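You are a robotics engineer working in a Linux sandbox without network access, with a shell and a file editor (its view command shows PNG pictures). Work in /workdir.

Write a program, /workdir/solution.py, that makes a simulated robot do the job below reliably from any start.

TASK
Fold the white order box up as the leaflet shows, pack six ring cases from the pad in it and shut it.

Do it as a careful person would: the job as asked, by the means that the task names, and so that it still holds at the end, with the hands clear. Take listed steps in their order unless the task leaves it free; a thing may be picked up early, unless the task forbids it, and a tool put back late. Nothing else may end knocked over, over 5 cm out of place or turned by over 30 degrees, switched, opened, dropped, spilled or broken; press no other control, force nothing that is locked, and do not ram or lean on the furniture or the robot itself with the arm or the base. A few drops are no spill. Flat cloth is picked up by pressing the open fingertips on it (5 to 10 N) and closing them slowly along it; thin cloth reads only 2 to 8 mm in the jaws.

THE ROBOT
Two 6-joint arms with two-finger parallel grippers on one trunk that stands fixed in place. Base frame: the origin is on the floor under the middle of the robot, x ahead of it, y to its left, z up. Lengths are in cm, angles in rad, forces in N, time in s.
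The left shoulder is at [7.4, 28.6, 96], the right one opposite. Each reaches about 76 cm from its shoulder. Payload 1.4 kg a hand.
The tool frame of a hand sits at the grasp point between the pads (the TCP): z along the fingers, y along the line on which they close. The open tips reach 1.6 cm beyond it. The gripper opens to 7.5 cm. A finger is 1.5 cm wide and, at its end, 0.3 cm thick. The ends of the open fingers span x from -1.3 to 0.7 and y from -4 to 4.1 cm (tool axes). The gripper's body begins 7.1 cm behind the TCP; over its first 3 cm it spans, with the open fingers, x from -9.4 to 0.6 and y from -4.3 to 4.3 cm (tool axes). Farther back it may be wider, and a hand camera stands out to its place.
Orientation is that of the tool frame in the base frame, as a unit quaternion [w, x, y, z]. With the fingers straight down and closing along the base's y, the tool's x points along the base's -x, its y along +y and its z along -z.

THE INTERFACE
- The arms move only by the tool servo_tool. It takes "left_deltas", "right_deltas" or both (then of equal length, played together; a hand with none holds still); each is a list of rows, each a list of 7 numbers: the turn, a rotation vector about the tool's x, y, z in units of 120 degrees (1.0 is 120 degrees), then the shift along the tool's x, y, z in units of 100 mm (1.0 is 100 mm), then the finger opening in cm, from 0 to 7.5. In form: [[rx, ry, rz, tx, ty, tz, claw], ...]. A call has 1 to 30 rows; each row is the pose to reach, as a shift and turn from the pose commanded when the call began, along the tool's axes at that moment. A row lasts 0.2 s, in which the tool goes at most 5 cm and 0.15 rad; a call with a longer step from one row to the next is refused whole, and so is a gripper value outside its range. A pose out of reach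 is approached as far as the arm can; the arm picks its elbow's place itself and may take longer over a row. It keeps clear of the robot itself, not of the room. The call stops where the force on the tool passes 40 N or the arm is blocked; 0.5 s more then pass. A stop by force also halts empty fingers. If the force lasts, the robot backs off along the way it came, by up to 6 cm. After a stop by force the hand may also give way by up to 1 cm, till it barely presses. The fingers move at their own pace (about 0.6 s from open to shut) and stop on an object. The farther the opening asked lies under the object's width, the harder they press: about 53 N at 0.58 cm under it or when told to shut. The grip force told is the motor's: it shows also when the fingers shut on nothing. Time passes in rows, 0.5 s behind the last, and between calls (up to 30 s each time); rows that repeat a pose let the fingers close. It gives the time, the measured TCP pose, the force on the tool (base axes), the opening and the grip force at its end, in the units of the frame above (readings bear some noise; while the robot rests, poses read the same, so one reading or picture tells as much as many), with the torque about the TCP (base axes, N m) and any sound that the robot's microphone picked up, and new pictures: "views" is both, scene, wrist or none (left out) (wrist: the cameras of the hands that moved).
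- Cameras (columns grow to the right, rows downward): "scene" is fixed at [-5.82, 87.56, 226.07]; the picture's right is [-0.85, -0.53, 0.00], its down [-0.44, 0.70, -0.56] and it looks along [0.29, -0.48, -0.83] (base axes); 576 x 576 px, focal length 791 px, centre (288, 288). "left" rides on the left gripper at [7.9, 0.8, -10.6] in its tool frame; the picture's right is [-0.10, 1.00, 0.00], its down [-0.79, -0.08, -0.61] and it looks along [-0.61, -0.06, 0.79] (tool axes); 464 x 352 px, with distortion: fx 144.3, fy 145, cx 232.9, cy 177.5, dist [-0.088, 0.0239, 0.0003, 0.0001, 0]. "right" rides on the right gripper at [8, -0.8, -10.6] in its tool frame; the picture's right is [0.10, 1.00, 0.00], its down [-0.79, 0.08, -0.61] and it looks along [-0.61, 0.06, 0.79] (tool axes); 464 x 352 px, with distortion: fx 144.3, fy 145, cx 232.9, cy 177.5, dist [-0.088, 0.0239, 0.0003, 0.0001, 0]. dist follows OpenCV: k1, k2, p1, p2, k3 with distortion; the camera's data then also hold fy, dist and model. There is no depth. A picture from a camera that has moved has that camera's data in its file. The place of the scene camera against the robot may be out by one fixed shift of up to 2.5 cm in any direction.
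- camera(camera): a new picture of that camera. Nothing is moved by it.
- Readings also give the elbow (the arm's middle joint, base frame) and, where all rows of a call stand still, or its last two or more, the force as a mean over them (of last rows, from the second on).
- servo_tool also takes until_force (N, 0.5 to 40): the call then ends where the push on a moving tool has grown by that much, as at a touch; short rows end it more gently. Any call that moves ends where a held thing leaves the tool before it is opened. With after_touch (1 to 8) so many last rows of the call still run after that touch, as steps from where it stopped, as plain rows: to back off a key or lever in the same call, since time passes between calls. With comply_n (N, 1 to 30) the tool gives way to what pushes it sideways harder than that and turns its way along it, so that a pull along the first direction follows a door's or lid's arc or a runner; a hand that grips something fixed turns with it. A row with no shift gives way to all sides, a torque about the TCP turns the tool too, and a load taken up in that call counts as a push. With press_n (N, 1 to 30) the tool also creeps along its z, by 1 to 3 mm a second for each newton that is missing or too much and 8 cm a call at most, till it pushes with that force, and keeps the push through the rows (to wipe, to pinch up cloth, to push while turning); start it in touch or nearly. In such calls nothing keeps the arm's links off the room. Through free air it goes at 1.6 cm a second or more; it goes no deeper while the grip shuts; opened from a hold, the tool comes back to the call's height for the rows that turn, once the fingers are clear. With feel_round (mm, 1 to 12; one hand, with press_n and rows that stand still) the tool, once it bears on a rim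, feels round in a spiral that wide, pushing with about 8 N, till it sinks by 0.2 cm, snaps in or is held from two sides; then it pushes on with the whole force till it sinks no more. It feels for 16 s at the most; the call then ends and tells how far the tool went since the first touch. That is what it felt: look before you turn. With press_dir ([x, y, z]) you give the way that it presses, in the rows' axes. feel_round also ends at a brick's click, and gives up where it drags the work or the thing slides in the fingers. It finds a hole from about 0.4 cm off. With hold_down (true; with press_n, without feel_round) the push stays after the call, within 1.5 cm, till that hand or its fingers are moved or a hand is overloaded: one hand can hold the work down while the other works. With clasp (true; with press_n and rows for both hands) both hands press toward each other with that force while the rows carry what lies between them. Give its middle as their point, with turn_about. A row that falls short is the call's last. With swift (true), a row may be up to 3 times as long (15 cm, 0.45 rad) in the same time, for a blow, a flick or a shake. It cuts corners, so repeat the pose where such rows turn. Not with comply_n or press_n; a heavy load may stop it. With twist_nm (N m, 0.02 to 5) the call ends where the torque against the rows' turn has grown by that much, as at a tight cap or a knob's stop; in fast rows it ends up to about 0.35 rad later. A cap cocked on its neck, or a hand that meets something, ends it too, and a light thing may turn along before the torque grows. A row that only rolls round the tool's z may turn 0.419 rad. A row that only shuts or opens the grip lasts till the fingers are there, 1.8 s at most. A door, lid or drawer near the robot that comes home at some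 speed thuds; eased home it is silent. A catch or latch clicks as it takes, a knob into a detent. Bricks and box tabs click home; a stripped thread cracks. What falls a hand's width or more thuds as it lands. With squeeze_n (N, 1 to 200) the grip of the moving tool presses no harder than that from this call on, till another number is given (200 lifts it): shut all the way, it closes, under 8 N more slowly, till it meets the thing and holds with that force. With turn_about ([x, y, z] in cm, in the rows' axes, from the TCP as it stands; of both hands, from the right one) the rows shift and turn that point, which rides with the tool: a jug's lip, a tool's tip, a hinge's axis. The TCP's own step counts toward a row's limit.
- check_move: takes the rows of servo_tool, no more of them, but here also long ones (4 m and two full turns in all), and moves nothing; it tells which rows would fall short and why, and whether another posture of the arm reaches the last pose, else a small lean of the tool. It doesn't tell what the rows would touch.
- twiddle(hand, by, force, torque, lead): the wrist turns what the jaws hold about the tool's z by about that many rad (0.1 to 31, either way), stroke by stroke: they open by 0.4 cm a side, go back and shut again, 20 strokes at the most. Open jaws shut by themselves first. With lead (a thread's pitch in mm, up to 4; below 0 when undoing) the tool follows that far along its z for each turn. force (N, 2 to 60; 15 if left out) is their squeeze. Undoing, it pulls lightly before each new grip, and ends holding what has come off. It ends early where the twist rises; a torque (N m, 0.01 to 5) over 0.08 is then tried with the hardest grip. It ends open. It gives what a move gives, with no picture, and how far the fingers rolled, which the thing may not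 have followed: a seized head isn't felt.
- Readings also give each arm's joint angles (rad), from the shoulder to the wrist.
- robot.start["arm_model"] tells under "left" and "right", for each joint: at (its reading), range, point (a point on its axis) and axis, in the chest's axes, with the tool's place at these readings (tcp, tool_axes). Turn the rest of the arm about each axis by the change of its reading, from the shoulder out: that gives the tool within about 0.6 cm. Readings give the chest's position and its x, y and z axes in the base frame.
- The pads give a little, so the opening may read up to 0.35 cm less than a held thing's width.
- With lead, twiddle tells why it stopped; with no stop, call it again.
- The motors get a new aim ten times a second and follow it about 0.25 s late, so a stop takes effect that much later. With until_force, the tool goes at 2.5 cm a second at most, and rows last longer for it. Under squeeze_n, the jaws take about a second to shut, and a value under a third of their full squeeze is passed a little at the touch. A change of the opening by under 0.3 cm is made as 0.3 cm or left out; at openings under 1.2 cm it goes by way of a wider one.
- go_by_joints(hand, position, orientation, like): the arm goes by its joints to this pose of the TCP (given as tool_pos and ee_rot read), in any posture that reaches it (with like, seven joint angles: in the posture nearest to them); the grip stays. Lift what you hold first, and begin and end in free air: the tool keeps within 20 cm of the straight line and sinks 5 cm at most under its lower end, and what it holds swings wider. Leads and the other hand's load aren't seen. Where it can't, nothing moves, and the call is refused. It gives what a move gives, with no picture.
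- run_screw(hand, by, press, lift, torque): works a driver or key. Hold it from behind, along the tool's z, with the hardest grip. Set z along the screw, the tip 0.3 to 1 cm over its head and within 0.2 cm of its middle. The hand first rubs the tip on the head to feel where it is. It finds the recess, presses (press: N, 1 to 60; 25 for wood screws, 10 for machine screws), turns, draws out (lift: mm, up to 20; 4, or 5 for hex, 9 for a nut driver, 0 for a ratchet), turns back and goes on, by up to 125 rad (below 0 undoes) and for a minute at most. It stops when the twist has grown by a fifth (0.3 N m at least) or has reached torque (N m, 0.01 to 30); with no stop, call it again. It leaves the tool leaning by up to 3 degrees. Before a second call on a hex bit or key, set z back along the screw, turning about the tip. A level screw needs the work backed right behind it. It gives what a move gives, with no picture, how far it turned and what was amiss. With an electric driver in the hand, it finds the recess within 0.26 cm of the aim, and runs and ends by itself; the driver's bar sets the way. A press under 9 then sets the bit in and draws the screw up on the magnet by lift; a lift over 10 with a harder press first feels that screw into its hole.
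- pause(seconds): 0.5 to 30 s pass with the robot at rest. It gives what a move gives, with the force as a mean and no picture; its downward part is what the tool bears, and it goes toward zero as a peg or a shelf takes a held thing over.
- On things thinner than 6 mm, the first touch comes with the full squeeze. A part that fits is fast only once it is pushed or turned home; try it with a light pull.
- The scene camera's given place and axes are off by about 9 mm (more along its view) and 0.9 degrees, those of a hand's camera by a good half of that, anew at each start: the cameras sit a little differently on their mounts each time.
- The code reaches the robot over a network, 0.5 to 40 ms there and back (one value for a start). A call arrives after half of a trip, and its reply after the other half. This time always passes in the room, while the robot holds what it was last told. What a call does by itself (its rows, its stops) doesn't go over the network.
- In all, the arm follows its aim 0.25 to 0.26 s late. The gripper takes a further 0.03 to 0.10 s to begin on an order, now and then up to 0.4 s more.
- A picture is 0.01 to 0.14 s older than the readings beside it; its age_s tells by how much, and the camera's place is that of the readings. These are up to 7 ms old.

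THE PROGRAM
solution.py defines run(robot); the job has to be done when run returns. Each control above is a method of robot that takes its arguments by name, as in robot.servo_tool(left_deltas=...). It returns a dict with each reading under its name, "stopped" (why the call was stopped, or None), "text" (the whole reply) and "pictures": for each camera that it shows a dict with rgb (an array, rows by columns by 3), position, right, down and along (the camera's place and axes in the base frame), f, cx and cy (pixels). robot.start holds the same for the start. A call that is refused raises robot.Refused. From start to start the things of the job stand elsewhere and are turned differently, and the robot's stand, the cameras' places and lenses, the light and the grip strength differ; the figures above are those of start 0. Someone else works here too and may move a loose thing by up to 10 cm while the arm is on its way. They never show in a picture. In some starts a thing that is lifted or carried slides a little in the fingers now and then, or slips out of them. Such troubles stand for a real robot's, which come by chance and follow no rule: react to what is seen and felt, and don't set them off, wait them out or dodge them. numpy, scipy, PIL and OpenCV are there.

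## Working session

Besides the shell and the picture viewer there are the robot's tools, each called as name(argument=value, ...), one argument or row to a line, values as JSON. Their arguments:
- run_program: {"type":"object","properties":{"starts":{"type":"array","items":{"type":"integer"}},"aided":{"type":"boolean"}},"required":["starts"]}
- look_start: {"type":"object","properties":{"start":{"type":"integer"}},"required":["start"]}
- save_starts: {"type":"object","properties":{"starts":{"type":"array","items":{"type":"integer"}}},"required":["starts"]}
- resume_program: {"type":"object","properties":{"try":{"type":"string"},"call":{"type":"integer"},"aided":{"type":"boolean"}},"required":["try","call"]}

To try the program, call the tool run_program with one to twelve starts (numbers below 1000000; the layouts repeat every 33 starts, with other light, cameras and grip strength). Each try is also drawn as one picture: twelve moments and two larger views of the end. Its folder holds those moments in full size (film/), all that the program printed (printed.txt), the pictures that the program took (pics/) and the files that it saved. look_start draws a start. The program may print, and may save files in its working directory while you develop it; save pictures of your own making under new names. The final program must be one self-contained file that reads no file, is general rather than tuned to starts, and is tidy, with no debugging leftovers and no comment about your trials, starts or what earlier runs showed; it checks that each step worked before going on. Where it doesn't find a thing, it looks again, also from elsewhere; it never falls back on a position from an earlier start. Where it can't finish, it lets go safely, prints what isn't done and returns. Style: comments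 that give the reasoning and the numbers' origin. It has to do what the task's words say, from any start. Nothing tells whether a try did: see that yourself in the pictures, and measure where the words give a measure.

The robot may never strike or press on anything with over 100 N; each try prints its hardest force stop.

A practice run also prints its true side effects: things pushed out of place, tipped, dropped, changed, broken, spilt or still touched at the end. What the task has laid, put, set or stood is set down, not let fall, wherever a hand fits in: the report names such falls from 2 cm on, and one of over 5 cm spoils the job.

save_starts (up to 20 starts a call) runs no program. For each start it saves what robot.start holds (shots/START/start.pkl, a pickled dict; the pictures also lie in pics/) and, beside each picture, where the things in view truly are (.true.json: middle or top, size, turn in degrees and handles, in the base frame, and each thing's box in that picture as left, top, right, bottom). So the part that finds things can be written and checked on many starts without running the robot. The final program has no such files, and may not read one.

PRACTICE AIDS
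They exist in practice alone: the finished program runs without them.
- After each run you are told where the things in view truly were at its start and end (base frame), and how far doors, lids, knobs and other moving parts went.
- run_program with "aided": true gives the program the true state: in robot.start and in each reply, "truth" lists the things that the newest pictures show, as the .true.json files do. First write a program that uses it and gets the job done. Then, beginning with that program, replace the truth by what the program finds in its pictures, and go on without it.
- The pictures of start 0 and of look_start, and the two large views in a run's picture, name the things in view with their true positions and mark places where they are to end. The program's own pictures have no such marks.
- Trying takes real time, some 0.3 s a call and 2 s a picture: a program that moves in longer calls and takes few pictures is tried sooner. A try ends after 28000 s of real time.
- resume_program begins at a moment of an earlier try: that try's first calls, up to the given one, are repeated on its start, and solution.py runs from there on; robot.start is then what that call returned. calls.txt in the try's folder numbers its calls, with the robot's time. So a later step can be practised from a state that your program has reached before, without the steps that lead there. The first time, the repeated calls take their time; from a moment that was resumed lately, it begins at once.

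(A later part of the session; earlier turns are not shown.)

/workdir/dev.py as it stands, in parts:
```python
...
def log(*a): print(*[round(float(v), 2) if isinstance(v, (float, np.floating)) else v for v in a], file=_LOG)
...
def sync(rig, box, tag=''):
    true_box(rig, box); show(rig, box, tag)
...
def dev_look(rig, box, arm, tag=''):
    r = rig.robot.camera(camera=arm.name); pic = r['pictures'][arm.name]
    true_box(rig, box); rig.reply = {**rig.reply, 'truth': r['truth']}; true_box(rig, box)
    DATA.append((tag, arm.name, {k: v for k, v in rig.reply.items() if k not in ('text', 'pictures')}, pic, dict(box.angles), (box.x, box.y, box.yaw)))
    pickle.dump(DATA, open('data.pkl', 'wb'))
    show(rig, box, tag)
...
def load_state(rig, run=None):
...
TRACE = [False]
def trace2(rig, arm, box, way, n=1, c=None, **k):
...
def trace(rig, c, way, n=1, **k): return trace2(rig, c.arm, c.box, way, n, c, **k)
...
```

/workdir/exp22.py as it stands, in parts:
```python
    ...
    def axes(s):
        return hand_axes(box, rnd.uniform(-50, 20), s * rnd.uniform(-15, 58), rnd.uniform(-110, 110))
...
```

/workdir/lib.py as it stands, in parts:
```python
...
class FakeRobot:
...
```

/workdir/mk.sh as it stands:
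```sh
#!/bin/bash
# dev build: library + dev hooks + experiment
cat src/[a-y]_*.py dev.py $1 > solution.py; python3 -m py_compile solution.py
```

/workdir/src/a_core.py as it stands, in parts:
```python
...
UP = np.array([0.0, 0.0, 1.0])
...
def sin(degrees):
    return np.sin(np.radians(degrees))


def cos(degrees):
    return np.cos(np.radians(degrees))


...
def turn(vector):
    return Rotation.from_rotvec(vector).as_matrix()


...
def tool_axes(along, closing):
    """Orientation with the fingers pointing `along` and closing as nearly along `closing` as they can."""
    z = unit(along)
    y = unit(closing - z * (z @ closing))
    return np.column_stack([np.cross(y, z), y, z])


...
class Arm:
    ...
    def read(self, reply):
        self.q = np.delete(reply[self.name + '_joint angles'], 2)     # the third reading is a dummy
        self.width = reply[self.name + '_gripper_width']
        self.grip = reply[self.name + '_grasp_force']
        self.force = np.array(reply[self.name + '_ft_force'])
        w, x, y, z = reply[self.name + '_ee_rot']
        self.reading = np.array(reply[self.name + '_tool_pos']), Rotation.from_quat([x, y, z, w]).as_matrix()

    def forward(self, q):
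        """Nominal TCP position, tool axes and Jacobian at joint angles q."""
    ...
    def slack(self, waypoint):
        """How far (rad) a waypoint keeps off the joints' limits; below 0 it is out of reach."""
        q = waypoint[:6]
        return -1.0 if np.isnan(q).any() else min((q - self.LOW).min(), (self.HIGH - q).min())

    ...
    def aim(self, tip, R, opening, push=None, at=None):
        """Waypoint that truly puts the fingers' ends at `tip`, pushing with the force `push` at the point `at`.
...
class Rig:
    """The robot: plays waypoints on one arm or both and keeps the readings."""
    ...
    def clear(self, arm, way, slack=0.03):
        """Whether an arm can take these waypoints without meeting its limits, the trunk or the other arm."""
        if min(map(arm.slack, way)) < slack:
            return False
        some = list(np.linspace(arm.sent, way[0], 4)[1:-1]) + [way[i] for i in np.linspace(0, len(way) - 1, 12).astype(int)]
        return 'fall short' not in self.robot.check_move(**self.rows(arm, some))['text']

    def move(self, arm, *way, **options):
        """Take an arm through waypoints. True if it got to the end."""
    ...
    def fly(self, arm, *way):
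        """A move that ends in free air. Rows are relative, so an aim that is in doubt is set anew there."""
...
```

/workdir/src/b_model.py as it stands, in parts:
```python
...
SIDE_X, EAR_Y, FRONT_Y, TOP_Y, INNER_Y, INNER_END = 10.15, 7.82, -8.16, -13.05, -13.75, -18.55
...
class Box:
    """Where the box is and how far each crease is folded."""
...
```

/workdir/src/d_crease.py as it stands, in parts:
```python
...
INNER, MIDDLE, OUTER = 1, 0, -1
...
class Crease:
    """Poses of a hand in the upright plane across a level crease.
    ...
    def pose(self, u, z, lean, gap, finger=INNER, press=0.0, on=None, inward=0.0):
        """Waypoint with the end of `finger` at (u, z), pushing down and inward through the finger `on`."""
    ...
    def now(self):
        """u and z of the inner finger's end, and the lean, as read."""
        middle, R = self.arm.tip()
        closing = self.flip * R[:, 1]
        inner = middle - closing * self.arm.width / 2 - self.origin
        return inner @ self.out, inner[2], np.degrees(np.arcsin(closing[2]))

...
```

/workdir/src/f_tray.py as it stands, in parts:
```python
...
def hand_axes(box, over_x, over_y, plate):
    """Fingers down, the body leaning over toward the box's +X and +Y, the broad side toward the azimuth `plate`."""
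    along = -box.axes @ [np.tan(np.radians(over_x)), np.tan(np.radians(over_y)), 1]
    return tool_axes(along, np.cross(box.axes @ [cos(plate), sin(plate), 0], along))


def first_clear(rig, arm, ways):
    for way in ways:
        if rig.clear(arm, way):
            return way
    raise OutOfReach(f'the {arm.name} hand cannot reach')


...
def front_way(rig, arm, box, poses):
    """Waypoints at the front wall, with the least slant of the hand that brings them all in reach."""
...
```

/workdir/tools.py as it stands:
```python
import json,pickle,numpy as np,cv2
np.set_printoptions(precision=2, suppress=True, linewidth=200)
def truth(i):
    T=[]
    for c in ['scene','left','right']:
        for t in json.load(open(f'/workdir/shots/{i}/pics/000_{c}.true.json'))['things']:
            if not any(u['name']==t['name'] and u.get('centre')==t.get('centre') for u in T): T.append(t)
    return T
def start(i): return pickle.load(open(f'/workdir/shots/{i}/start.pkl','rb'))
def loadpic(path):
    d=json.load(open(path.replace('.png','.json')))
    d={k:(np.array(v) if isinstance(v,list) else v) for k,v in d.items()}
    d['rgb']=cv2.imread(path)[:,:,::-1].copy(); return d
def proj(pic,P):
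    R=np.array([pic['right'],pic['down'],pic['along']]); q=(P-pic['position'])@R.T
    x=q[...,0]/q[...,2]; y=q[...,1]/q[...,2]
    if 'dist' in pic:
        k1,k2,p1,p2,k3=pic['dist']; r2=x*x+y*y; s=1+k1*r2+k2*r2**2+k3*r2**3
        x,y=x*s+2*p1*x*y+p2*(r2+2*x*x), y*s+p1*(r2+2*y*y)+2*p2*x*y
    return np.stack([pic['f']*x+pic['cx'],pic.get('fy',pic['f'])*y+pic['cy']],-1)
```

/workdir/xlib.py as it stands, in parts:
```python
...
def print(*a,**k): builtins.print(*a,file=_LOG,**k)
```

View /workdir/runs/064_start11/film.png

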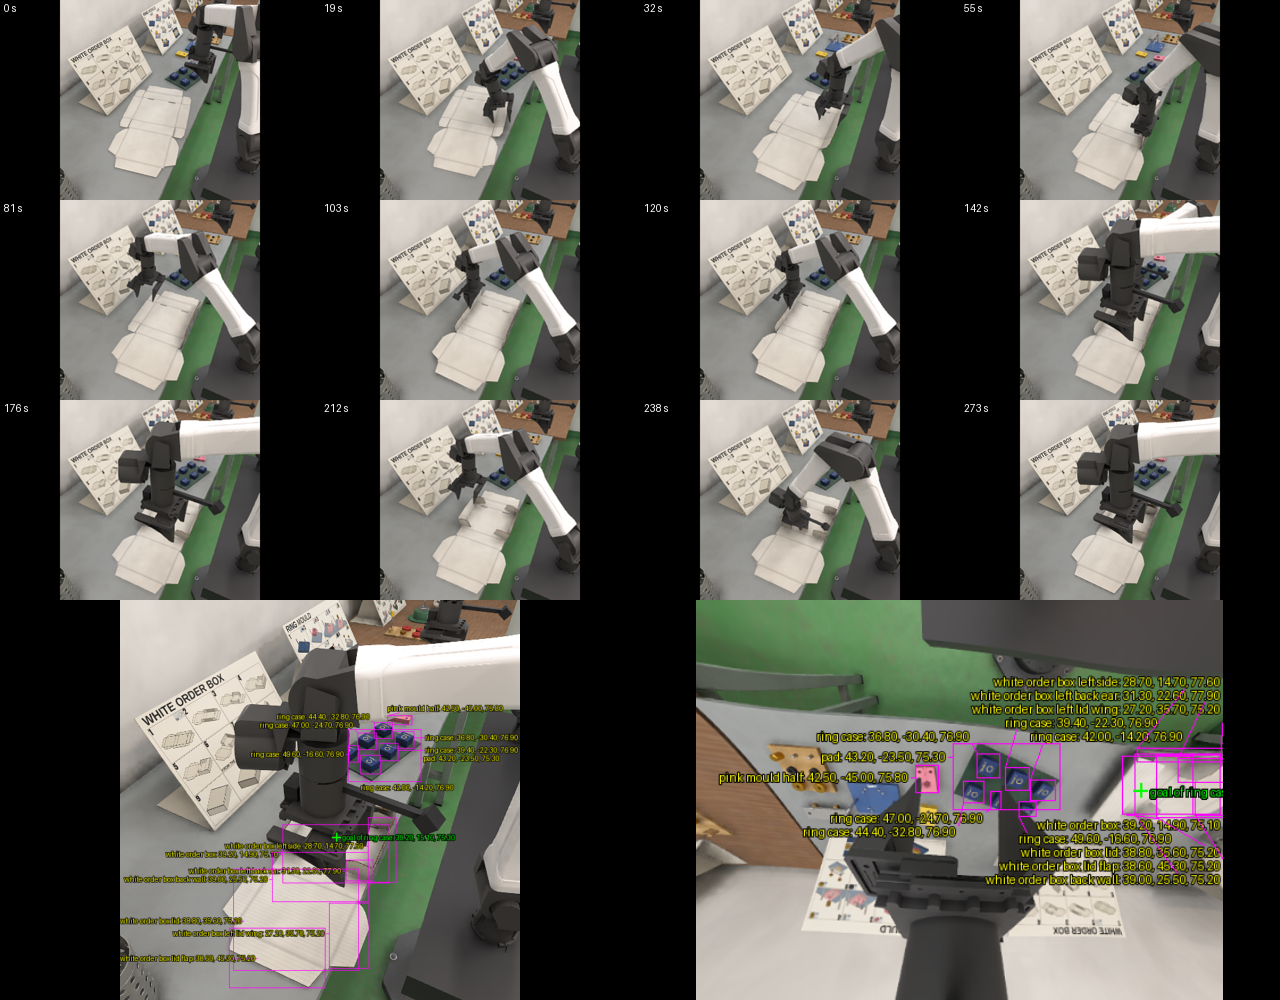

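```bash
cd /workdir
grep -n "" runs/064_start11/calls.txt | sed -n 108,118p | cut -c1-160; ls runs/064_start11/pics | tail -12; cat sheet.py | head -30
```

```text
108:108 249.3 s camera
109:109 249.3 s camera
110:110 249.4 s check_move
111:111 250.3 s servo_tool
112:112 251.2 s servo_tool
113:113 252.2 s servo_tool
114:114 253.6 s servo_tool
115:115 254.5 s servo_tool
116:116 255.4 s servo_tool
117:117 256.4 s servo_tool
118:118 257.3 s servo_tool
123_left.json
123_left.png
126_left.json
126_left.png
135_right.json
135_right.png
136_left.json
136_left.png
155_right.json
155_right.png
156_left.json
156_left.png
import sys,cv2,numpy as np,glob,os
def sheet(files,cols=3,w=640,out='/workdir/tmp/a.png',crop=None):
    ims=[]
    for f in files:
        im=cv2.imread(f) if isinstance(f,str) else f
        if crop: im=im[crop[1]:crop[3],crop[0]:crop[2]]
        im=cv2.resize(im,(w,int(im.shape[0]*w/im.shape[1])),interpolation=cv2.INTER_CUBIC if w>im.shape[1] else cv2.INTER_AREA)
        if isinstance(f,str): cv2.putText(im,os.path.basename(f)[:-4],(3,14),0,.5,(0,255,255),1)
        ims.append(im)
    rows=[]
    for i in range(0,len(ims),cols):
        r=ims[i:i+cols]; h=max(x.shape[0] for x in r)
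        r=[np.pad(x,((0,h-x.shape[0]),(0,0),(0,0))) for x in r]+[np.zeros((h,w,3),np.uint8)]*(cols-len(r))
        rows.append(np.hstack(r))
    cv2.imwrite(out,np.vstack(rows))
if __name__=='__main__':
    run=sorted(glob.glob(f'/workdir/runs/{sys.argv[1]}*'))[-1]
    cols,w=int(sys.argv[2]),int(sys.argv[3]); a=sys.argv[4:]; crop=None
    if a[0].startswith('c='): crop=[int(v) for v in a[0][2:].split(',')]; a=a[1:]
    fs=[]
    for p in a: fs+=sorted(glob.glob(f'{run}/pics/{p}*.png'))
    sheet(fs,cols,w,crop=crop)
```

```bash
cd /workdir && python3 sheet.py 064_start11 2 640 135_ 136_ 155_ 156_
```

```text
(no output)
```

View /workdir/tmp/a.png

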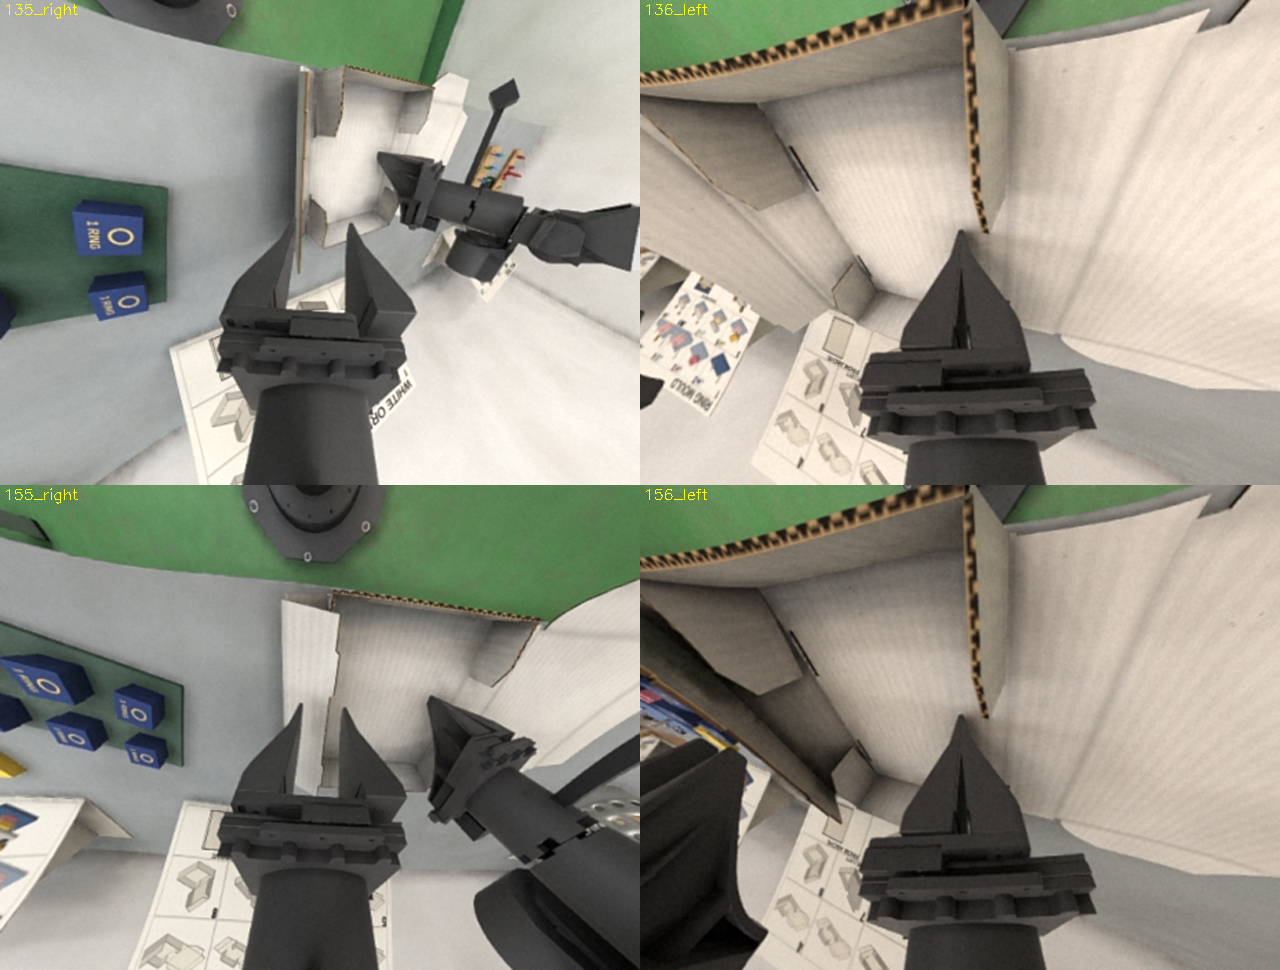

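```bash
cd /workdir && cat > exp26.py <<'E'

def roll1(rig, arm, box):
    def poses(c):
        way = [c.pose(u, z, -40, 5, inward=push) for u, z, push in
               ((8, 11, 0), (8, 7.5, 0), (6, 7.6, 0), (4, 8, 1), (2, 8.5, 2), (0.5, 8.9, 3))]
        for over in range(0, 151, 15):
            u, z = -0.6 - 3.6 * sin(over), 5.3 + 3.6 * cos(over)
            lean = np.interp(over, [45, 90, 135, 150], [-40, -25, -10, -5])
            gap = (0.3 - u) / cos(lean) if over > 70 else 5.5
            force = np.interp(over, [0, 60, 100, 150], [3.5, 5, 5, 2])
            way += [c.pose(u, z, lean, gap, press=force * sin(over), inward=force * max(0, cos(over)))]
        way += [c.pose(0.2, 2.6, 0, gap, OUTER) for gap in (2, 1.4, 1.0, 1.0)]
        way += [c.pose(0.2, z, 0, 1.0, OUTER, f) for z, f in ((2.2, 4), (1.8, 8), (1.4, 12), (1.0, 16), (0.6, 18), (0.3, 20), (0.3, 20), (0.3, 20))]
        return way + [c.pose(-0.35, z, 0, gap, MIDDLE) for z, gap in ((1, 2), (2, 3), (5, 3), (9, 3))]
    c, way = front_way(rig, arm, box, poses)
    rig.move(arm, *way[:14])
    return trace(rig, c, way[14:], 1)

def run(robot):
    rig = Rig(robot); box = Box(39.2, 14.9, 1, {'front wall': 46, 'inner wall': 19, 'left side': 83, 'right side': 84, 'left front ear': 91, 'right front ear': 91, 'left back ear': 90, 'right back ear': 82}); L, R = rig.left, rig.right
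    load_state(rig, '064_start11'); log(L.force)
    R.lost = True; rig.fly(R, R.sent); log(L.force)
    TRACE[0] = True
    roll1(rig, R, box); sync(rig, box, 'end'); log(L.force)
E
./mk.sh exp26.py
```

```text
(no output)
```

resume_program(
  try="runs/064_start11",
  call=109,
  aided=true,
)

```text
start 11: the program ran to its end; ended at 266 s after 15 calls; force stops 0; side effects: order box is still touched; order box front is still touched; order box inner is still touched; picture: runs/065_start11/film.png
truly, at the start (base frame, cm): white order box middle [46.7, 11.7, 75.1], turned 11.0 degrees; ring case middle [47.0, -24.7, 76.9], turned -17.0 degrees; white order box inside top [46.6, 11.8, 75.3], turned 11.0 degrees; ring case middle [44.4, -32.8, 76.9], turned -22.0 degrees; ring case middle [49.6, -16.6, 76.9], turned -14.0 degrees; ring case middle [42.0, -14.2, 76.9], turned -21.0 degrees; ring case middle [36.8, -30.4, 76.9], turned -15.0 degrees; ring case middle [39.4, -22.3, 76.9], turned -13.0 degrees; white order box left front ear middle [36.4, -1.3, 75.1], turned to -0.0 degrees (shut 90.0, open 0.0); white order box left side middle [34.3, 9.2, 75.1], turned to 0.0 degrees (shut 90.0, open 0.0); white order box left back ear middle [32.2, 19.6, 75.1], turned to 0.0 degrees (shut 90.0, open 0.0); white order box front wall middle [48.7, 1.3, 75.1], turned to -0.0 degrees (shut 90.0, open 0.0); white order box wall top middle [49.3, -1.5, 75.1], turned to 0.0 degrees (shut 90.0, open 0.0); white order box inner wall middle [49.8, -4.2, 75.1], turned to 0.0 degrees (shut 90.0, open 0.0); pad middle [43.2, -23.5, 75.3], turned -18.0 degrees; white order box back wall middle [44.6, 22.1, 75.1], turned to -0.0 degrees (shut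 90.0, open 0.0)
truly, at the end (base frame, cm): white order box middle [39.2, 14.9, 75.2], turned 1.0 degrees; ring case middle [47.0, -24.7, 76.9], turned -17.0 degrees; white order box inside top [39.2, 15.1, 75.3], turned 1.0 degrees; ring case middle [49.6, -16.6, 76.9], turned -14.0 degrees; ring case middle [42.0, -14.2, 76.9], turned -21.0 degrees; ring case middle [39.4, -22.3, 76.9], turned -13.0 degrees; white order box front wall middle [39.3, 6.8, 77.6], turned to 90.6 degrees (shut 90.0, open 0.0); white order box inner wall middle [39.3, 7.4, 78.0], turned to 121.5 degrees (shut 90.0, open 0.0); white order box left front ear middle [32.0, 6.9, 77.7], turned to 89.9 degrees (shut 90.0, open 0.0); white order box wall top middle [39.3, 7.1, 80.2], turned to 57.9 degrees (shut 90.0, open 0.0); white order box back wall middle [39.0, 25.5, 75.2], turned to -0.3 degrees (shut 90.0, open 0.0); white order box left back ear middle [31.5, 22.6, 77.8], turned to 89.6 degrees (shut 90.0, open 0.0); white order box right back ear middle [46.5, 23.2, 77.8], turned to 82.1 degrees (shut 90.0, open 0.0); white order box left side middle [28.9, 14.7, 77.6], turned to 87.7 degrees (shut 90.0, open 0.0); white order box right front ear middle [46.7, 7.2, 77.7], turned to 90.0 degrees (shut 90.0, open 0.0); white order box right side middle [49.4, 15.1, 77.6], turned to 87.7 degrees (shut 90.0, open 0.0)
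truly, parts that move: white order box left front ear turns from 90 (shut) to 0 (open) degrees: -0 at the start, -7.4 to 164 on the way, 89.9 at the end; white order box left side turns from 90 (shut) to 0 (open) degrees: 0 at the start, 0 to 139.1 on the way, 87.7 at the end; white order box left back ear turns from 90 (shut) to 0 (open) degrees: 0 at the start, -7.6 to 162.5 on the way, 89.6 at the end; white order box front wall turns from 90 (shut) to 0 (open) degrees: -0 at the start, -0.8 to 90.7 on the way, 90.6 at the end; white order box wall top turns from 90 (shut) to 0 (open) degrees: 0 at the start, -1.6 to 57.9 on the way, 57.9 at the end; white order box inner wall turns from 90 (shut) to 0 (open) degrees: 0 at the start, 0 to 124 on the way, 121.5 at the end; white order box back wall turns from 90 (shut) to 0 (open) degrees: -0 at the start, -0.5 to 0.4 on the way, -0.3 at the end; white order box left lid wing turns from 90 (shut) to 0 (open) degrees: 0 at the start, 0 to 0 on the way, 0 at the end
```

```bash
cd /workdir; sed 's/?.*//' $(ls -d runs/* | tail -1)/log.txt | cut -c1-200
```

```text
state from /workdir/runs/064_start11/state.pkl
[ 0.8  1.2 21.2]
   resync right [0. 0. 0. 0. 0. 0.] [0. 0. 0. 0. 0. 0.] 250.8
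[ 0.7 -0.3 21.7]
front 0 -3
     [ -3.2   3.5 -11. ] w 3.38 g 0.6 F [-1. -2.  4.] fw=90 wt=15 iw=114 mv [0. 0.] 0.0 
     [-2.7  3.4 -6.5] w 2.84 g 10.3 F [-1. -1.  4.] fw=90 wt=18 iw=119 ls=85 mv [0. 0.] 0.0 
     [-2.2  3.2 -1.4] w 2.23 g 17.6 F [2. 0. 2.] fw=90 wt=28 iw=120 ls=86 mv [0. 0.] 0.0 
     [-1.5  3.1 -0.8] w 1.58 g 11.9 F [1. 1. 3.] fw=90 wt=36 iw=124 ls=87 mv [0. 0.] 0.0 
     [-1.2  3.2 -0.5] w 1.22 g 16.0 F [5. 4. 1.] fw=90 wt=45 iw=124 ls=87 mv [0. 0.] 0.0 
     [-1.1  3.2 -0.4] w 1.19 g 14.2 F [ 2. -0.  3.] fw=90 wt=46 iw=123 ls=87 mv [0. 0.] 0.0 
     [-0.9  3.  -0.6] w 1.15 g 12.1 F [-2. -2.  5.] fw=90 wt=48 iw=123 ls=87 mv [0. 0.] 0.0 
     [-0.9  2.9 -0.6] w 1.08 g 9.2 F [ 1.  0. 11.] fw=90 wt=50 iw=122 ls=87 mv [0. 0.] 0.0 
     [-1.   2.1 -0.5] w 1.08 g 9.2 F [-0. -1. 13.] fw=90 wt=54 iw=122 ls=88 mv [0. 0.] 0.0 
   STOP stopped in row 1 (right hand): the held thing left the tool; the commanded pose is now the measured one
     [-0.7  1.  -0.3] w 0.83 g 55.0 F [1. 1. 1.] fw=91 wt=58 iw=122 ls=88 mv [0. 0.] 0.0 
end t 265.9 box 39.2 14.9 1.0 fw=91 wt=58 iw=122 ls=88 lfe=90 lbe=90 rs=84 rfe=91 rbe=82 
[0.7 0.6 0.8]
```

```bash
cd /workdir
cat coll.py mock.py lib.py
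```

```text
import numpy as np
X=np.load('/workdir/tmp/spheres.npy'); UP=np.array([0,0,1.])
def spheres(arm,w):
    q=w[:6]; p,Rm,_=arm.forward(q)
    az=arm.side*q[0]; out=np.array([np.cos(az),np.sin(az),0])
    link=lambda a: out*np.sin(a)+UP*np.cos(a)
    sh=arm.root+2*out; el=sh+arm.UPPER*link(q[1]); wr=el+arm.FORE*link(q[1]+q[2]-arm.BEND); ce=wr+7.4*link(q[1]+q[2]+q[3])
    P=[];r=[]
    for s in X[:-3].reshape(-1,4): P.append(p+Rm@s[:3]); r.append(s[3])
    for sg in (1,-1): P.append(p+Rm[:,1]*(sg*w[6]/2)+Rm[:,2]*0.5); r.append(X[-3])
    P.append(p+Rm@[8,0,-10.6]); r.append(2.0)
    for a in (0,.5,1): P.append(ce+(wr-ce)*a); r.append(X[-2])
    for a in (.2,.4,.6): P.append(wr+(el-wr)*a); r.append(X[-1])
    cam=p+Rm@[8,0,-10.6]
    body=min(cam[0]-19.5 if cam[2]<97 else 9,ce[0]-19 if ce[2]<100 else 9)
    return np.array(P),np.array(r),body
def gap(a,wa,b,wb):
    A,ra,ba=spheres(a,wa); B,rb,bb=spheres(b,wb)
    return (np.linalg.norm(A[:,None]-B[None],axis=2)-ra[:,None]-rb[None]).min(),ba
"""kinematic mock: python3 mock.py START -> catches python errors"""
import sys, os, copy, numpy as np, importlib.util
sys.path.insert(0,'/workdir')
import tools
from scipy.spatial.transform import Rotation as Rot
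os.makedirs('/workdir/tmp/mock',exist_ok=True); os.chdir('/workdir/tmp/mock')
spec=importlib.util.spec_from_file_location('sol','/workdir/solution.py'); S=importlib.util.module_from_spec(spec); spec.loader.exec_module(S)
class Refused(Exception): pass
class Robot:
    Refused=Refused
    def __init__(s,i):
        s.start=tools.start(i); s.start['truth']=tools.truth(i); s.r=dict(s.start); s.arm={h:S.Arm(h,s.start) for h in('left','right')}
        
        if 'POSE' in os.environ:
            x,y,yaw,side=map(float,os.environ['POSE'].split(','))
            for t in s.start['truth']:
                if t['name']=='white order box': t['centre'][:2]=x,y; t['yaw']=yaw
                if t['name'].endswith(' side'): t['now']=side
        s.r['stopped']=None; s.r['text']=''; s.calls=0
    def servo_tool(s,**k):
        s.calls+=1; n=0
        for h in('left','right'):
            if h+'_deltas' in k:
                a=s.arm[h]; p0,R0,_=a.forward(a.q); rows=np.array(k[h+'_deltas']); assert 1<=len(rows)<=30 and np.isfinite(rows).all(); n=len(rows)
                pl,Rl=p0,R0
                for r in rows:
                    p=p0+R0@r[3:6]*10; R=R0@S.turn(r[:3]*np.radians(120))
                    assert np.linalg.norm(p-pl)<=5 and np.linalg.norm(S.turn_of(Rl.T@R))<=.15,'step'
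                    pl,Rl=p,R
                a.q=a.inverse(p,R); s.r[h+'_joint angles']=list(np.insert(a.q,2,0)); s.r[h+'_tool_pos']=list(p); q=Rot.from_matrix(R).as_quat(); s.r[h+'_ee_rot']=[q[3],*q[:3]]; s.r[h+'_gripper_width']=r[6]
        s.r['t']=round(s.r['t']+n*.2+.5,1)
        return dict(s.r)
    def camera(s,camera): return {k:s.r[k] for k in('pictures','truth','text','stopped')}
    def go_by_joints(s,hand,position,orientation,like):
        a=s.arm[hand]; a.q=np.delete(like,2); s.r[hand+'_joint angles']=list(like); return dict(s.r)
    def check_move(s,**k):
        import coll
        for h in('left','right'):
            if h+'_deltas' in k:
                a=s.arm[h]; o='left' if h=='right' else 'right'; p0,R0,_=a.forward(a.q)
                for r in np.array(k[h+'_deltas']):
                    q=a.inverse(p0+R0@r[3:6]*10,R0@S.turn(r[:3]*np.radians(120)))
                    g,b=coll.gap(a,np.r_[q,r[6]],s.arm[o],np.r_[s.arm[o].q,s.r[o+'_gripper_width']])
                    if g<0 or b<0:
                        if 'V' in os.environ: print('short',h,round(g,1),round(b,1))
                        return {**s.r,'text':'would fall short'}
        return dict(s.r)
    def pause(s,seconds): return dict(s.r)
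for i in map(int,sys.argv[1:]):
    R=Robot(i); S.run(R); print(i,'calls',R.calls,'t',R.r['t'])
import sys, importlib.util, glob, os, numpy as np
sys.path.insert(0,'/workdir')
import tools
src=''.join(open(f).read() for f in sorted(glob.glob('/workdir/src/[a-y]_*.py')))
exec(src)
def log(*a): print(*a)
class FakeRobot:
    def __init__(s,i=0): s.start=tools.start(i)
```

```bash
cd /workdir && cat > t23.py <<'E'
exec(open('/workdir/lib.py').read())
import coll
rig=Rig(FakeRobot(11)); L,R=rig.left,rig.right
for bx,by in ((39,14),(41,14),(41,18),(41,22)):
    box=Box(bx,by,0); res=[]
    for along,slant in product((-7,-3,3,7),(0,10,20,30)):
        c=Crease(R,box,'front wall',-1,along,slant); wr=c.pose(0.2,2.6,0,1,OUTER)
        if R.slack(wr)<0.03: continue
        for X,az,lean,side in product((-8,-4,0,4,8),(30,45,60,75,90,110,130),(25,35),(-15,0,15)):
            d=box.axes@[cos(az),sin(az),0]
            Rm=tool_axes(-(UP*cos(lean)+d*sin(lean)),np.cross(d,-UP))@turn([np.radians(side),0,0])
            at=box.at(X,FRONT_Y+.5,5.3); tip=at-Rm@[-2.2,0,-1.5]
            wl=L.aim(tip,Rm,0,-28*UP,at); w0=L.aim(tip,Rm,0)
            s=min(L.slack(wl),L.slack(w0))
            if s<0.03: continue
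            g,b=coll.gap(L,wl,R,wr); g0,b0=coll.gap(L,w0,R,wr); b2=coll.gap(R,wr,L,wl)[1]
            give=np.linalg.norm(L.forward(wl)[0]-L.forward(w0)[0])
            if min(b,b0,b2)>0: res.append((round(min(g,g0),1),along,slant,X,az,lean,side,round(s,2),round(give,1)))
    res.sort(reverse=True); print(bx,by,len(res),sum(r[0]>0 for r in res))
    for r in [r for r in res if r[4]>=45 and r[6]==0 and r[5]==35][:7]: print('  ',[float(v) for v in r])
E
python3 t23.py
```

```text
39 14 1392 180
   [5.4, -7.0, 20.0, 8.0, 75.0, 35.0, 0.0, 0.46, 14.2]
   [5.4, -7.0, 20.0, 8.0, 60.0, 35.0, 0.0, 0.34, 13.3]
   [5.3, -3.0, 30.0, 8.0, 75.0, 35.0, 0.0, 0.46, 14.2]
   [5.0, -3.0, 30.0, 8.0, 60.0, 35.0, 0.0, 0.34, 13.3]
   [4.7, -7.0, 20.0, 8.0, 90.0, 35.0, 0.0, 0.13, 15.8]
   [3.9, -3.0, 30.0, 8.0, 90.0, 35.0, 0.0, 0.13, 15.8]
   [3.7, -7.0, 20.0, 4.0, 60.0, 35.0, 0.0, 0.53, 12.1]
41 14 1430 208
   [7.0, -7.0, 30.0, 8.0, 60.0, 35.0, 0.0, 0.21, 13.9]
   [6.5, -7.0, 30.0, 8.0, 75.0, 35.0, 0.0, 0.47, 14.8]
   [6.2, -7.0, 30.0, 8.0, 90.0, 35.0, 0.0, 0.15, 16.3]
   [5.5, -7.0, 30.0, 4.0, 45.0, 35.0, 0.0, 0.09, 12.5]
   [5.4, -7.0, 30.0, 4.0, 60.0, 35.0, 0.0, 0.44, 12.7]
   [5.2, -7.0, 30.0, 4.0, 75.0, 35.0, 0.0, 0.44, 13.6]
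   [4.9, -7.0, 20.0, 8.0, 60.0, 35.0, 0.0, 0.21, 13.9]
41 18 1200 201
   [6.5, -7.0, 30.0, 8.0, 60.0, 35.0, 0.0, 0.21, 13.1]
   [6.0, -7.0, 30.0, 8.0, 75.0, 35.0, 0.0, 0.57, 13.8]
   [5.4, -7.0, 30.0, 8.0, 90.0, 35.0, 0.0, 0.25, 15.1]
   [5.3, -7.0, 30.0, 4.0, 60.0, 35.0, 0.0, 0.42, 11.9]
   [5.2, -7.0, 30.0, 4.0, 45.0, 35.0, 0.0, 0.11, 11.9]
   [5.0, -7.0, 30.0, 4.0, 75.0, 35.0, 0.0, 0.55, 12.5]
   [4.2, -7.0, 20.0, 8.0, 60.0, 35.0, 0.0, 0.21, 13.1]
41 22 804 199
   [6.1, -7.0, 30.0, 8.0, 60.0, 35.0, 0.0, 0.18, 12.5]
   [5.5, -7.0, 30.0, 8.0, 75.0, 35.0, 0.0, 0.52, 12.9]
   [4.9, -7.0, 30.0, 4.0, 60.0, 35.0, 0.0, 0.38, 11.2]
   [4.9, -7.0, 30.0, 4.0, 45.0, 35.0, 0.0, 0.1, 11.4]
   [4.6, -7.0, 30.0, 8.0, 90.0, 35.0, 0.0, 0.36, 14.0]
   [4.4, -7.0, 30.0, 4.0, 75.0, 35.0, 0.0, 0.67, 11.7]
   [3.7, -7.0, 30.0, 4.0, 90.0, 35.0, 0.0, 0.35, 12.8]
```

```bash
cd /workdir && cat > t23.py <<'E'
exec(open('/workdir/lib.py').read())
import coll
rig=Rig(FakeRobot(11)); L,R=rig.left,rig.right
for bx,by in ((39,14),(41,14),(41,20)):
    box=Box(bx,by,0); res=[]
    for along,slant in product((-7,-3,3,7),(-20,-10,0,10,20,30)):
        c=Crease(R,box,'front wall',-1,along,slant); wr=c.pose(0.2,2.6,0,1,OUTER)
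        if R.slack(wr)<0.03: continue
        for X,az,ox,oy in product((-8,-4,0,4,8),(-60,-30,0,30,60,80),(-20,-10,0,10),(0,10,20)):
            Rm=hand_axes(box,ox,oy,az)
            at=tip=box.at(X,FRONT_Y+.5,5.3)
            wl=L.aim(tip,Rm,0,-30*UP,at); w0=L.aim(tip,Rm,0)
            s=min(L.slack(wl),L.slack(w0))
            if s<0.03: continue
            g,b=coll.gap(L,wl,R,wr); g0,b0=coll.gap(L,w0,R,wr); b2=coll.gap(R,wr,L,wl)[1]
            give=np.linalg.norm(L.forward(wl)[0]-L.forward(w0)[0])
            if min(b,b0,b2)>0 and min(g,g0)>.7: res.append((round(give,1),round(min(g,g0),1),along,slant,X,az,ox,oy,round(s,2)))
    res.sort(); print(bx,by,len(res))
    for r in res[:4]+[r for r in res if r[5]>=60][:4]: print('  ',[float(v) for v in r])
E
python3 t23.py
```

```text
39 14 101
   [10.4, 0.8, -7.0, 20.0, 4.0, 60.0, 10.0, 0.0, 0.3]
   [10.4, 0.9, -3.0, 30.0, 4.0, 60.0, 10.0, 0.0, 0.3]
   [10.5, 0.8, -7.0, 20.0, 4.0, 80.0, 10.0, 0.0, 0.2]
   [10.5, 1.0, -3.0, 30.0, 4.0, 80.0, 10.0, 0.0, 0.2]
   [10.4, 0.8, -7.0, 20.0, 4.0, 60.0, 10.0, 0.0, 0.3]
   [10.4, 0.9, -3.0, 30.0, 4.0, 60.0, 10.0, 0.0, 0.3]
   [10.5, 0.8, -7.0, 20.0, 4.0, 80.0, 10.0, 0.0, 0.2]
   [10.5, 1.0, -3.0, 30.0, 4.0, 80.0, 10.0, 0.0, 0.2]
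41 14 144
   [9.0, 1.1, -7.0, 30.0, -4.0, -30.0, 10.0, 20.0, 0.67]
   [9.5, 1.3, -7.0, 30.0, 0.0, -60.0, 10.0, 20.0, 0.56]
   [9.8, 1.7, -7.0, 30.0, 0.0, 60.0, 10.0, 0.0, 0.37]
   [9.9, 1.6, -7.0, 30.0, 0.0, 80.0, 10.0, 0.0, 0.18]
   [9.8, 1.7, -7.0, 30.0, 0.0, 60.0, 10.0, 0.0, 0.37]
   [9.9, 1.6, -7.0, 30.0, 0.0, 80.0, 10.0, 0.0, 0.18]
   [10.8, 1.7, -7.0, 30.0, 0.0, 60.0, 10.0, 10.0, 0.52]
   [11.0, 2.7, -7.0, 30.0, 4.0, 60.0, 10.0, 0.0, 0.21]
41 20 125
   [8.8, 1.3, -7.0, 30.0, 0.0, -30.0, 10.0, 20.0, 0.55]
   [9.2, 0.8, -7.0, 30.0, 0.0, -30.0, 0.0, 20.0, 0.81]
   [9.5, 1.3, -7.0, 30.0, 0.0, 60.0, 10.0, 10.0, 0.54]
   [9.5, 1.7, -7.0, 30.0, 4.0, -60.0, 10.0, 20.0, 0.43]
   [9.5, 1.3, -7.0, 30.0, 0.0, 60.0, 10.0, 10.0, 0.54]
   [9.7, 2.3, -7.0, 30.0, 0.0, 80.0, 10.0, 10.0, 0.38]
   [9.8, 2.1, -7.0, 30.0, 4.0, 60.0, 10.0, 0.0, 0.3]
   [9.9, 1.9, -7.0, 30.0, 4.0, 80.0, 10.0, 0.0, 0.34]
```

```bash
cd /workdir && cat > exp26.py <<'E'

def roll1(rig, arm, box):
    c = Crease(arm, box, 'front wall', -1, -7, 20)
    way = [c.pose(u, z, -40, 5, inward=push) for u, z, push in
           ((8, 11, 0), (8, 7.5, 0), (6, 7.6, 0), (4, 8, 1), (2, 8.5, 2), (0.5, 8.9, 3))]
    for over in range(0, 151, 15):
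        u, z = -0.6 - 3.6 * sin(over), 5.3 + 3.6 * cos(over)
        lean = np.interp(over, [45, 90, 135, 150], [-40, -25, -10, -5])
        gap = (0.3 - u) / cos(lean) if over > 70 else 5.5
        force = np.interp(over, [0, 60, 100, 150], [3.5, 5, 5, 2])
        way += [c.pose(u, z, lean, gap, press=force * sin(over), inward=force * max(0, cos(over)))]
    way += [c.pose(0.2, 1.8, 0, gap, OUTER) for gap in (2, 1.4, 1.0, 1.0)]
    log('clear', rig.clear(arm, way))
    rig.fly(arm, way[0]); trace(rig, c, way[1:], 7)
    return c

def run(robot):
    rig = Rig(robot); box = Box(39.2, 14.9, 1, {'front wall': 46, 'inner wall': 19, 'left side': 83, 'right side': 84, 'left front ear': 91, 'right front ear': 91, 'left back ear': 90, 'right back ear': 82}); L, R = rig.left, rig.right
    load_state(rig, '064_start11'); log(L.force)
    R.lost = True; rig.fly(R, R.sent); log(L.force)
    TRACE[0] = True
    c = roll1(rig, R, box)
    tip, Rm = L.tip()
    # the holder's aim lies well below its reading
    L.sent = L.aim(tip, Rm, 0, -21 * UP)
    rig.move(L, L.aim(tip, Rm, 0), L.aim(tip + 9 * UP, Rm, 0)); L.lost = True; rig.fly(L, L.sent)
    u, z, _ = c.now(); log('pinch', u, z, R.width, R.grip)
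    def way(X, R_):
        spot = box.at(X, FRONT_Y + 0.5, 5.4)
        return [L.aim(spot + z * UP, R_, 0) for z in (4, 2, 1, 0.3)] + [L.aim(spot, R_, 0, -f * UP) for f in (4, 8, 12, 16, 20, 23, 26, 29, 32)]
    w = first_clear(rig, L, (way(X, hand_axes(box, 10, oy, 60)) for X in (4, 6, 8) for oy in (0, 10)))
    rig.fly(L, w[0]); dev_look(rig, box, L, 'over')
    trace2(rig, L, box, w[1:], 1)
    log(R.width, R.grip, R.force, rig.reply['text'][-300:])
    rig.fly(L, *w[-3::-2], w[0])
    trace(rig, c, [c.pose(-0.35, z, 0, gap, MIDDLE) for z, gap in ((2, 2), (2, 3), (5, 3), (9, 3))], 2)
    dev_look(rig, box, L, 'end')
E
./mk.sh exp26.py
```

```text
(no output)
```

resume_program(
  try="runs/064_start11",
  call=109,
  aided=true,
)

```text
start 11: the program crashed; ended at 261 s after 15 calls; force stops 0; side effects: order box roll is still touched; order box inner is still touched; picture: runs/066_start11/film.png
truly, at the start (base frame, cm): white order box middle [46.7, 11.7, 75.1], turned 11.0 degrees; ring case middle [47.0, -24.7, 76.9], turned -17.0 degrees; white order box inside top [46.6, 11.8, 75.3], turned 11.0 degrees; ring case middle [44.4, -32.8, 76.9], turned -22.0 degrees; ring case middle [49.6, -16.6, 76.9], turned -14.0 degrees; ring case middle [42.0, -14.2, 76.9], turned -21.0 degrees; ring case middle [36.8, -30.4, 76.9], turned -15.0 degrees; ring case middle [39.4, -22.3, 76.9], turned -13.0 degrees; white order box left front ear middle [36.4, -1.3, 75.1], turned to -0.0 degrees (shut 90.0, open 0.0); white order box left side middle [34.3, 9.2, 75.1], turned to 0.0 degrees (shut 90.0, open 0.0); white order box left back ear middle [32.2, 19.6, 75.1], turned to 0.0 degrees (shut 90.0, open 0.0); white order box front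 wall middle [48.7, 1.3, 75.1], turned to -0.0 degrees (shut 90.0, open 0.0); white order box wall top middle [49.3, -1.5, 75.1], turned to 0.0 degrees (shut 90.0, open 0.0); white order box inner wall middle [49.8, -4.2, 75.1], turned to 0.0 degrees (shut 90.0, open 0.0); pad middle [43.2, -23.5, 75.3], turned -18.0 degrees; white order box back wall middle [44.6, 22.1, 75.1], turned to -0.0 degrees (shut 90.0, open 0.0)
truly, at the end (base frame, cm): white order box middle [39.2, 14.9, 75.1], turned 1.0 degrees; ring case middle [47.0, -24.7, 76.9], turned -17.0 degrees; white order box inside top [39.2, 15.1, 75.3], turned 1.0 degrees; ring case middle [44.4, -32.8, 76.9], turned -22.0 degrees; ring case middle [49.6, -16.6, 76.9], turned -14.0 degrees; ring case middle [42.0, -14.2, 76.9], turned -21.0 degrees; ring case middle [39.4, -22.3, 76.9], turned -13.0 degrees; white order box left front ear middle [31.9, 7.4, 77.8], turned to 97.9 degrees (shut 90.0, open 0.0); white order box wall top middle [39.3, 6.9, 80.4], turned to 3.8 degrees (shut 90.0, open 0.0); white order box inner wall middle [39.3, 9.1, 79.8], turned to 108.9 degrees (shut 90.0, open 0.0); white order box front wall middle [39.3, 6.8, 77.6], turned to 90.9 degrees (shut 90.0, open 0.0); white order box left side middle [28.8, 14.8, 77.6], turned to 85.1 degrees (shut 90.0, open 0.0); white order box left back ear middle [31.4, 22.6, 77.8], turned to 89.6 degrees (shut 90.0, open 0.0); white order box back wall middle [39.0, 25.6, 75.2], turned to 0.1 degrees (shut 90.0, open 0.0); white order box right back ear middle [46.6, 23.3, 77.8], turned to 82.1 degrees (shut 90.0, open 0.0); white order box right side middle [49.5, 15.1, 77.6], turned to 86.1 degrees (shut 90.0, open 0.0)
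truly, parts that move: white order box left front ear turns from 90 (shut) to 0 (open) degrees: -0 at the start, -0 to 103.8 on the way, 97.9 at the end; white order box left side turns from 90 (shut) to 0 (open) degrees: 0 at the start, 0 to 85.1 on the way, 85.1 at the end; white order box left back ear turns from 90 (shut) to 0 (open) degrees: 0 at the start, 0 to 89.7 on the way, 89.6 at the end; white order box front wall turns from 90 (shut) to 0 (open) degrees: -0 at the start, -0 to 91.7 on the way, 90.9 at the end; white order box wall top turns from 90 (shut) to 0 (open) degrees: 0 at the start, 0 to 14.2 on the way, 3.8 at the end; white order box inner wall turns from 90 (shut) to 0 (open) degrees: 0 at the start, 0 to 108.9 on the way, 108.9 at the end; white order box back wall turns from 90 (shut) to 0 (open) degrees: -0 at the start, -0 to 0.1 on the way, 0.1 at the end; white order box right back ear turns from 90 (shut) to 0 (open) degrees: 82.1 at the start, 82.1 to 82.1 on the way, 82.1 at the end
Traceback (most recent call last):
  File "solution.py", line 941, in run
    w = first_clear(rig, L, (way(X, hand_axes(box, 10, oy, 60)) for X in (4, 6, 8) for oy in (0, 10)))
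  File "solution.py", line 702, in first_clear
    raise OutOfReach(f'the {arm.name} hand cannot reach')
<run_path>.OutOfReach: the left hand cannot reach
```

```bash
cd /workdir; sed 's/?.*//' $(ls -d runs/* | tail -1)/log.txt | cut -c1-200
```

```text
state from /workdir/runs/064_start11/state.pkl
[ 1.7  1.5 22.3]
   resync right [0. 0. 0. 0. 0. 0.] [0. 0. 0. 0. 0. 0.] 250.8
[ 1.1 -0.5 21.9]
clear True
     [ -2.3   9.8 -42.3] w 5.47 g 0.0 F [-1. -2.  2.] fw=91 wt=6 iw=27 mv [0. 0.] 0.0 
     [ -4.    5.2 -16.4] w 4.18 g 0.8 F [-3. -7. 10.] fw=92 wt=14 iw=88 lfe=104 rfe=106 mv [0. 0.] 0.0 
     [-1.6  5.7 -1.9] w 1.44 g 26.8 F [-2. -2. 16.] fw=91 wt=4 iw=106 lfe=99 mv [0. 0.] 0.0 
   resync left [-0.01  0.01  0.01  0.   -0.01 -0.  ] [-0.    0.    0.   -0.   -0.01  0.  ] 260.5
pinch -1.47 5.7 1.33 20.4
```

```bash
cd /workdir && ls runs/066_start11/film runs/066_start11/pics | tail -30
```

```text
runs/066_start11/film:
00_249s.png
01_249s.png
02_249s.png
03_249s.png
04_249s.png
05_249s.png
06_261s.png
07_261s.png
08_261s.png
09_261s.png
10_261s.png
11_261s.png

runs/066_start11/pics:
138_left.json
138_left.png
```

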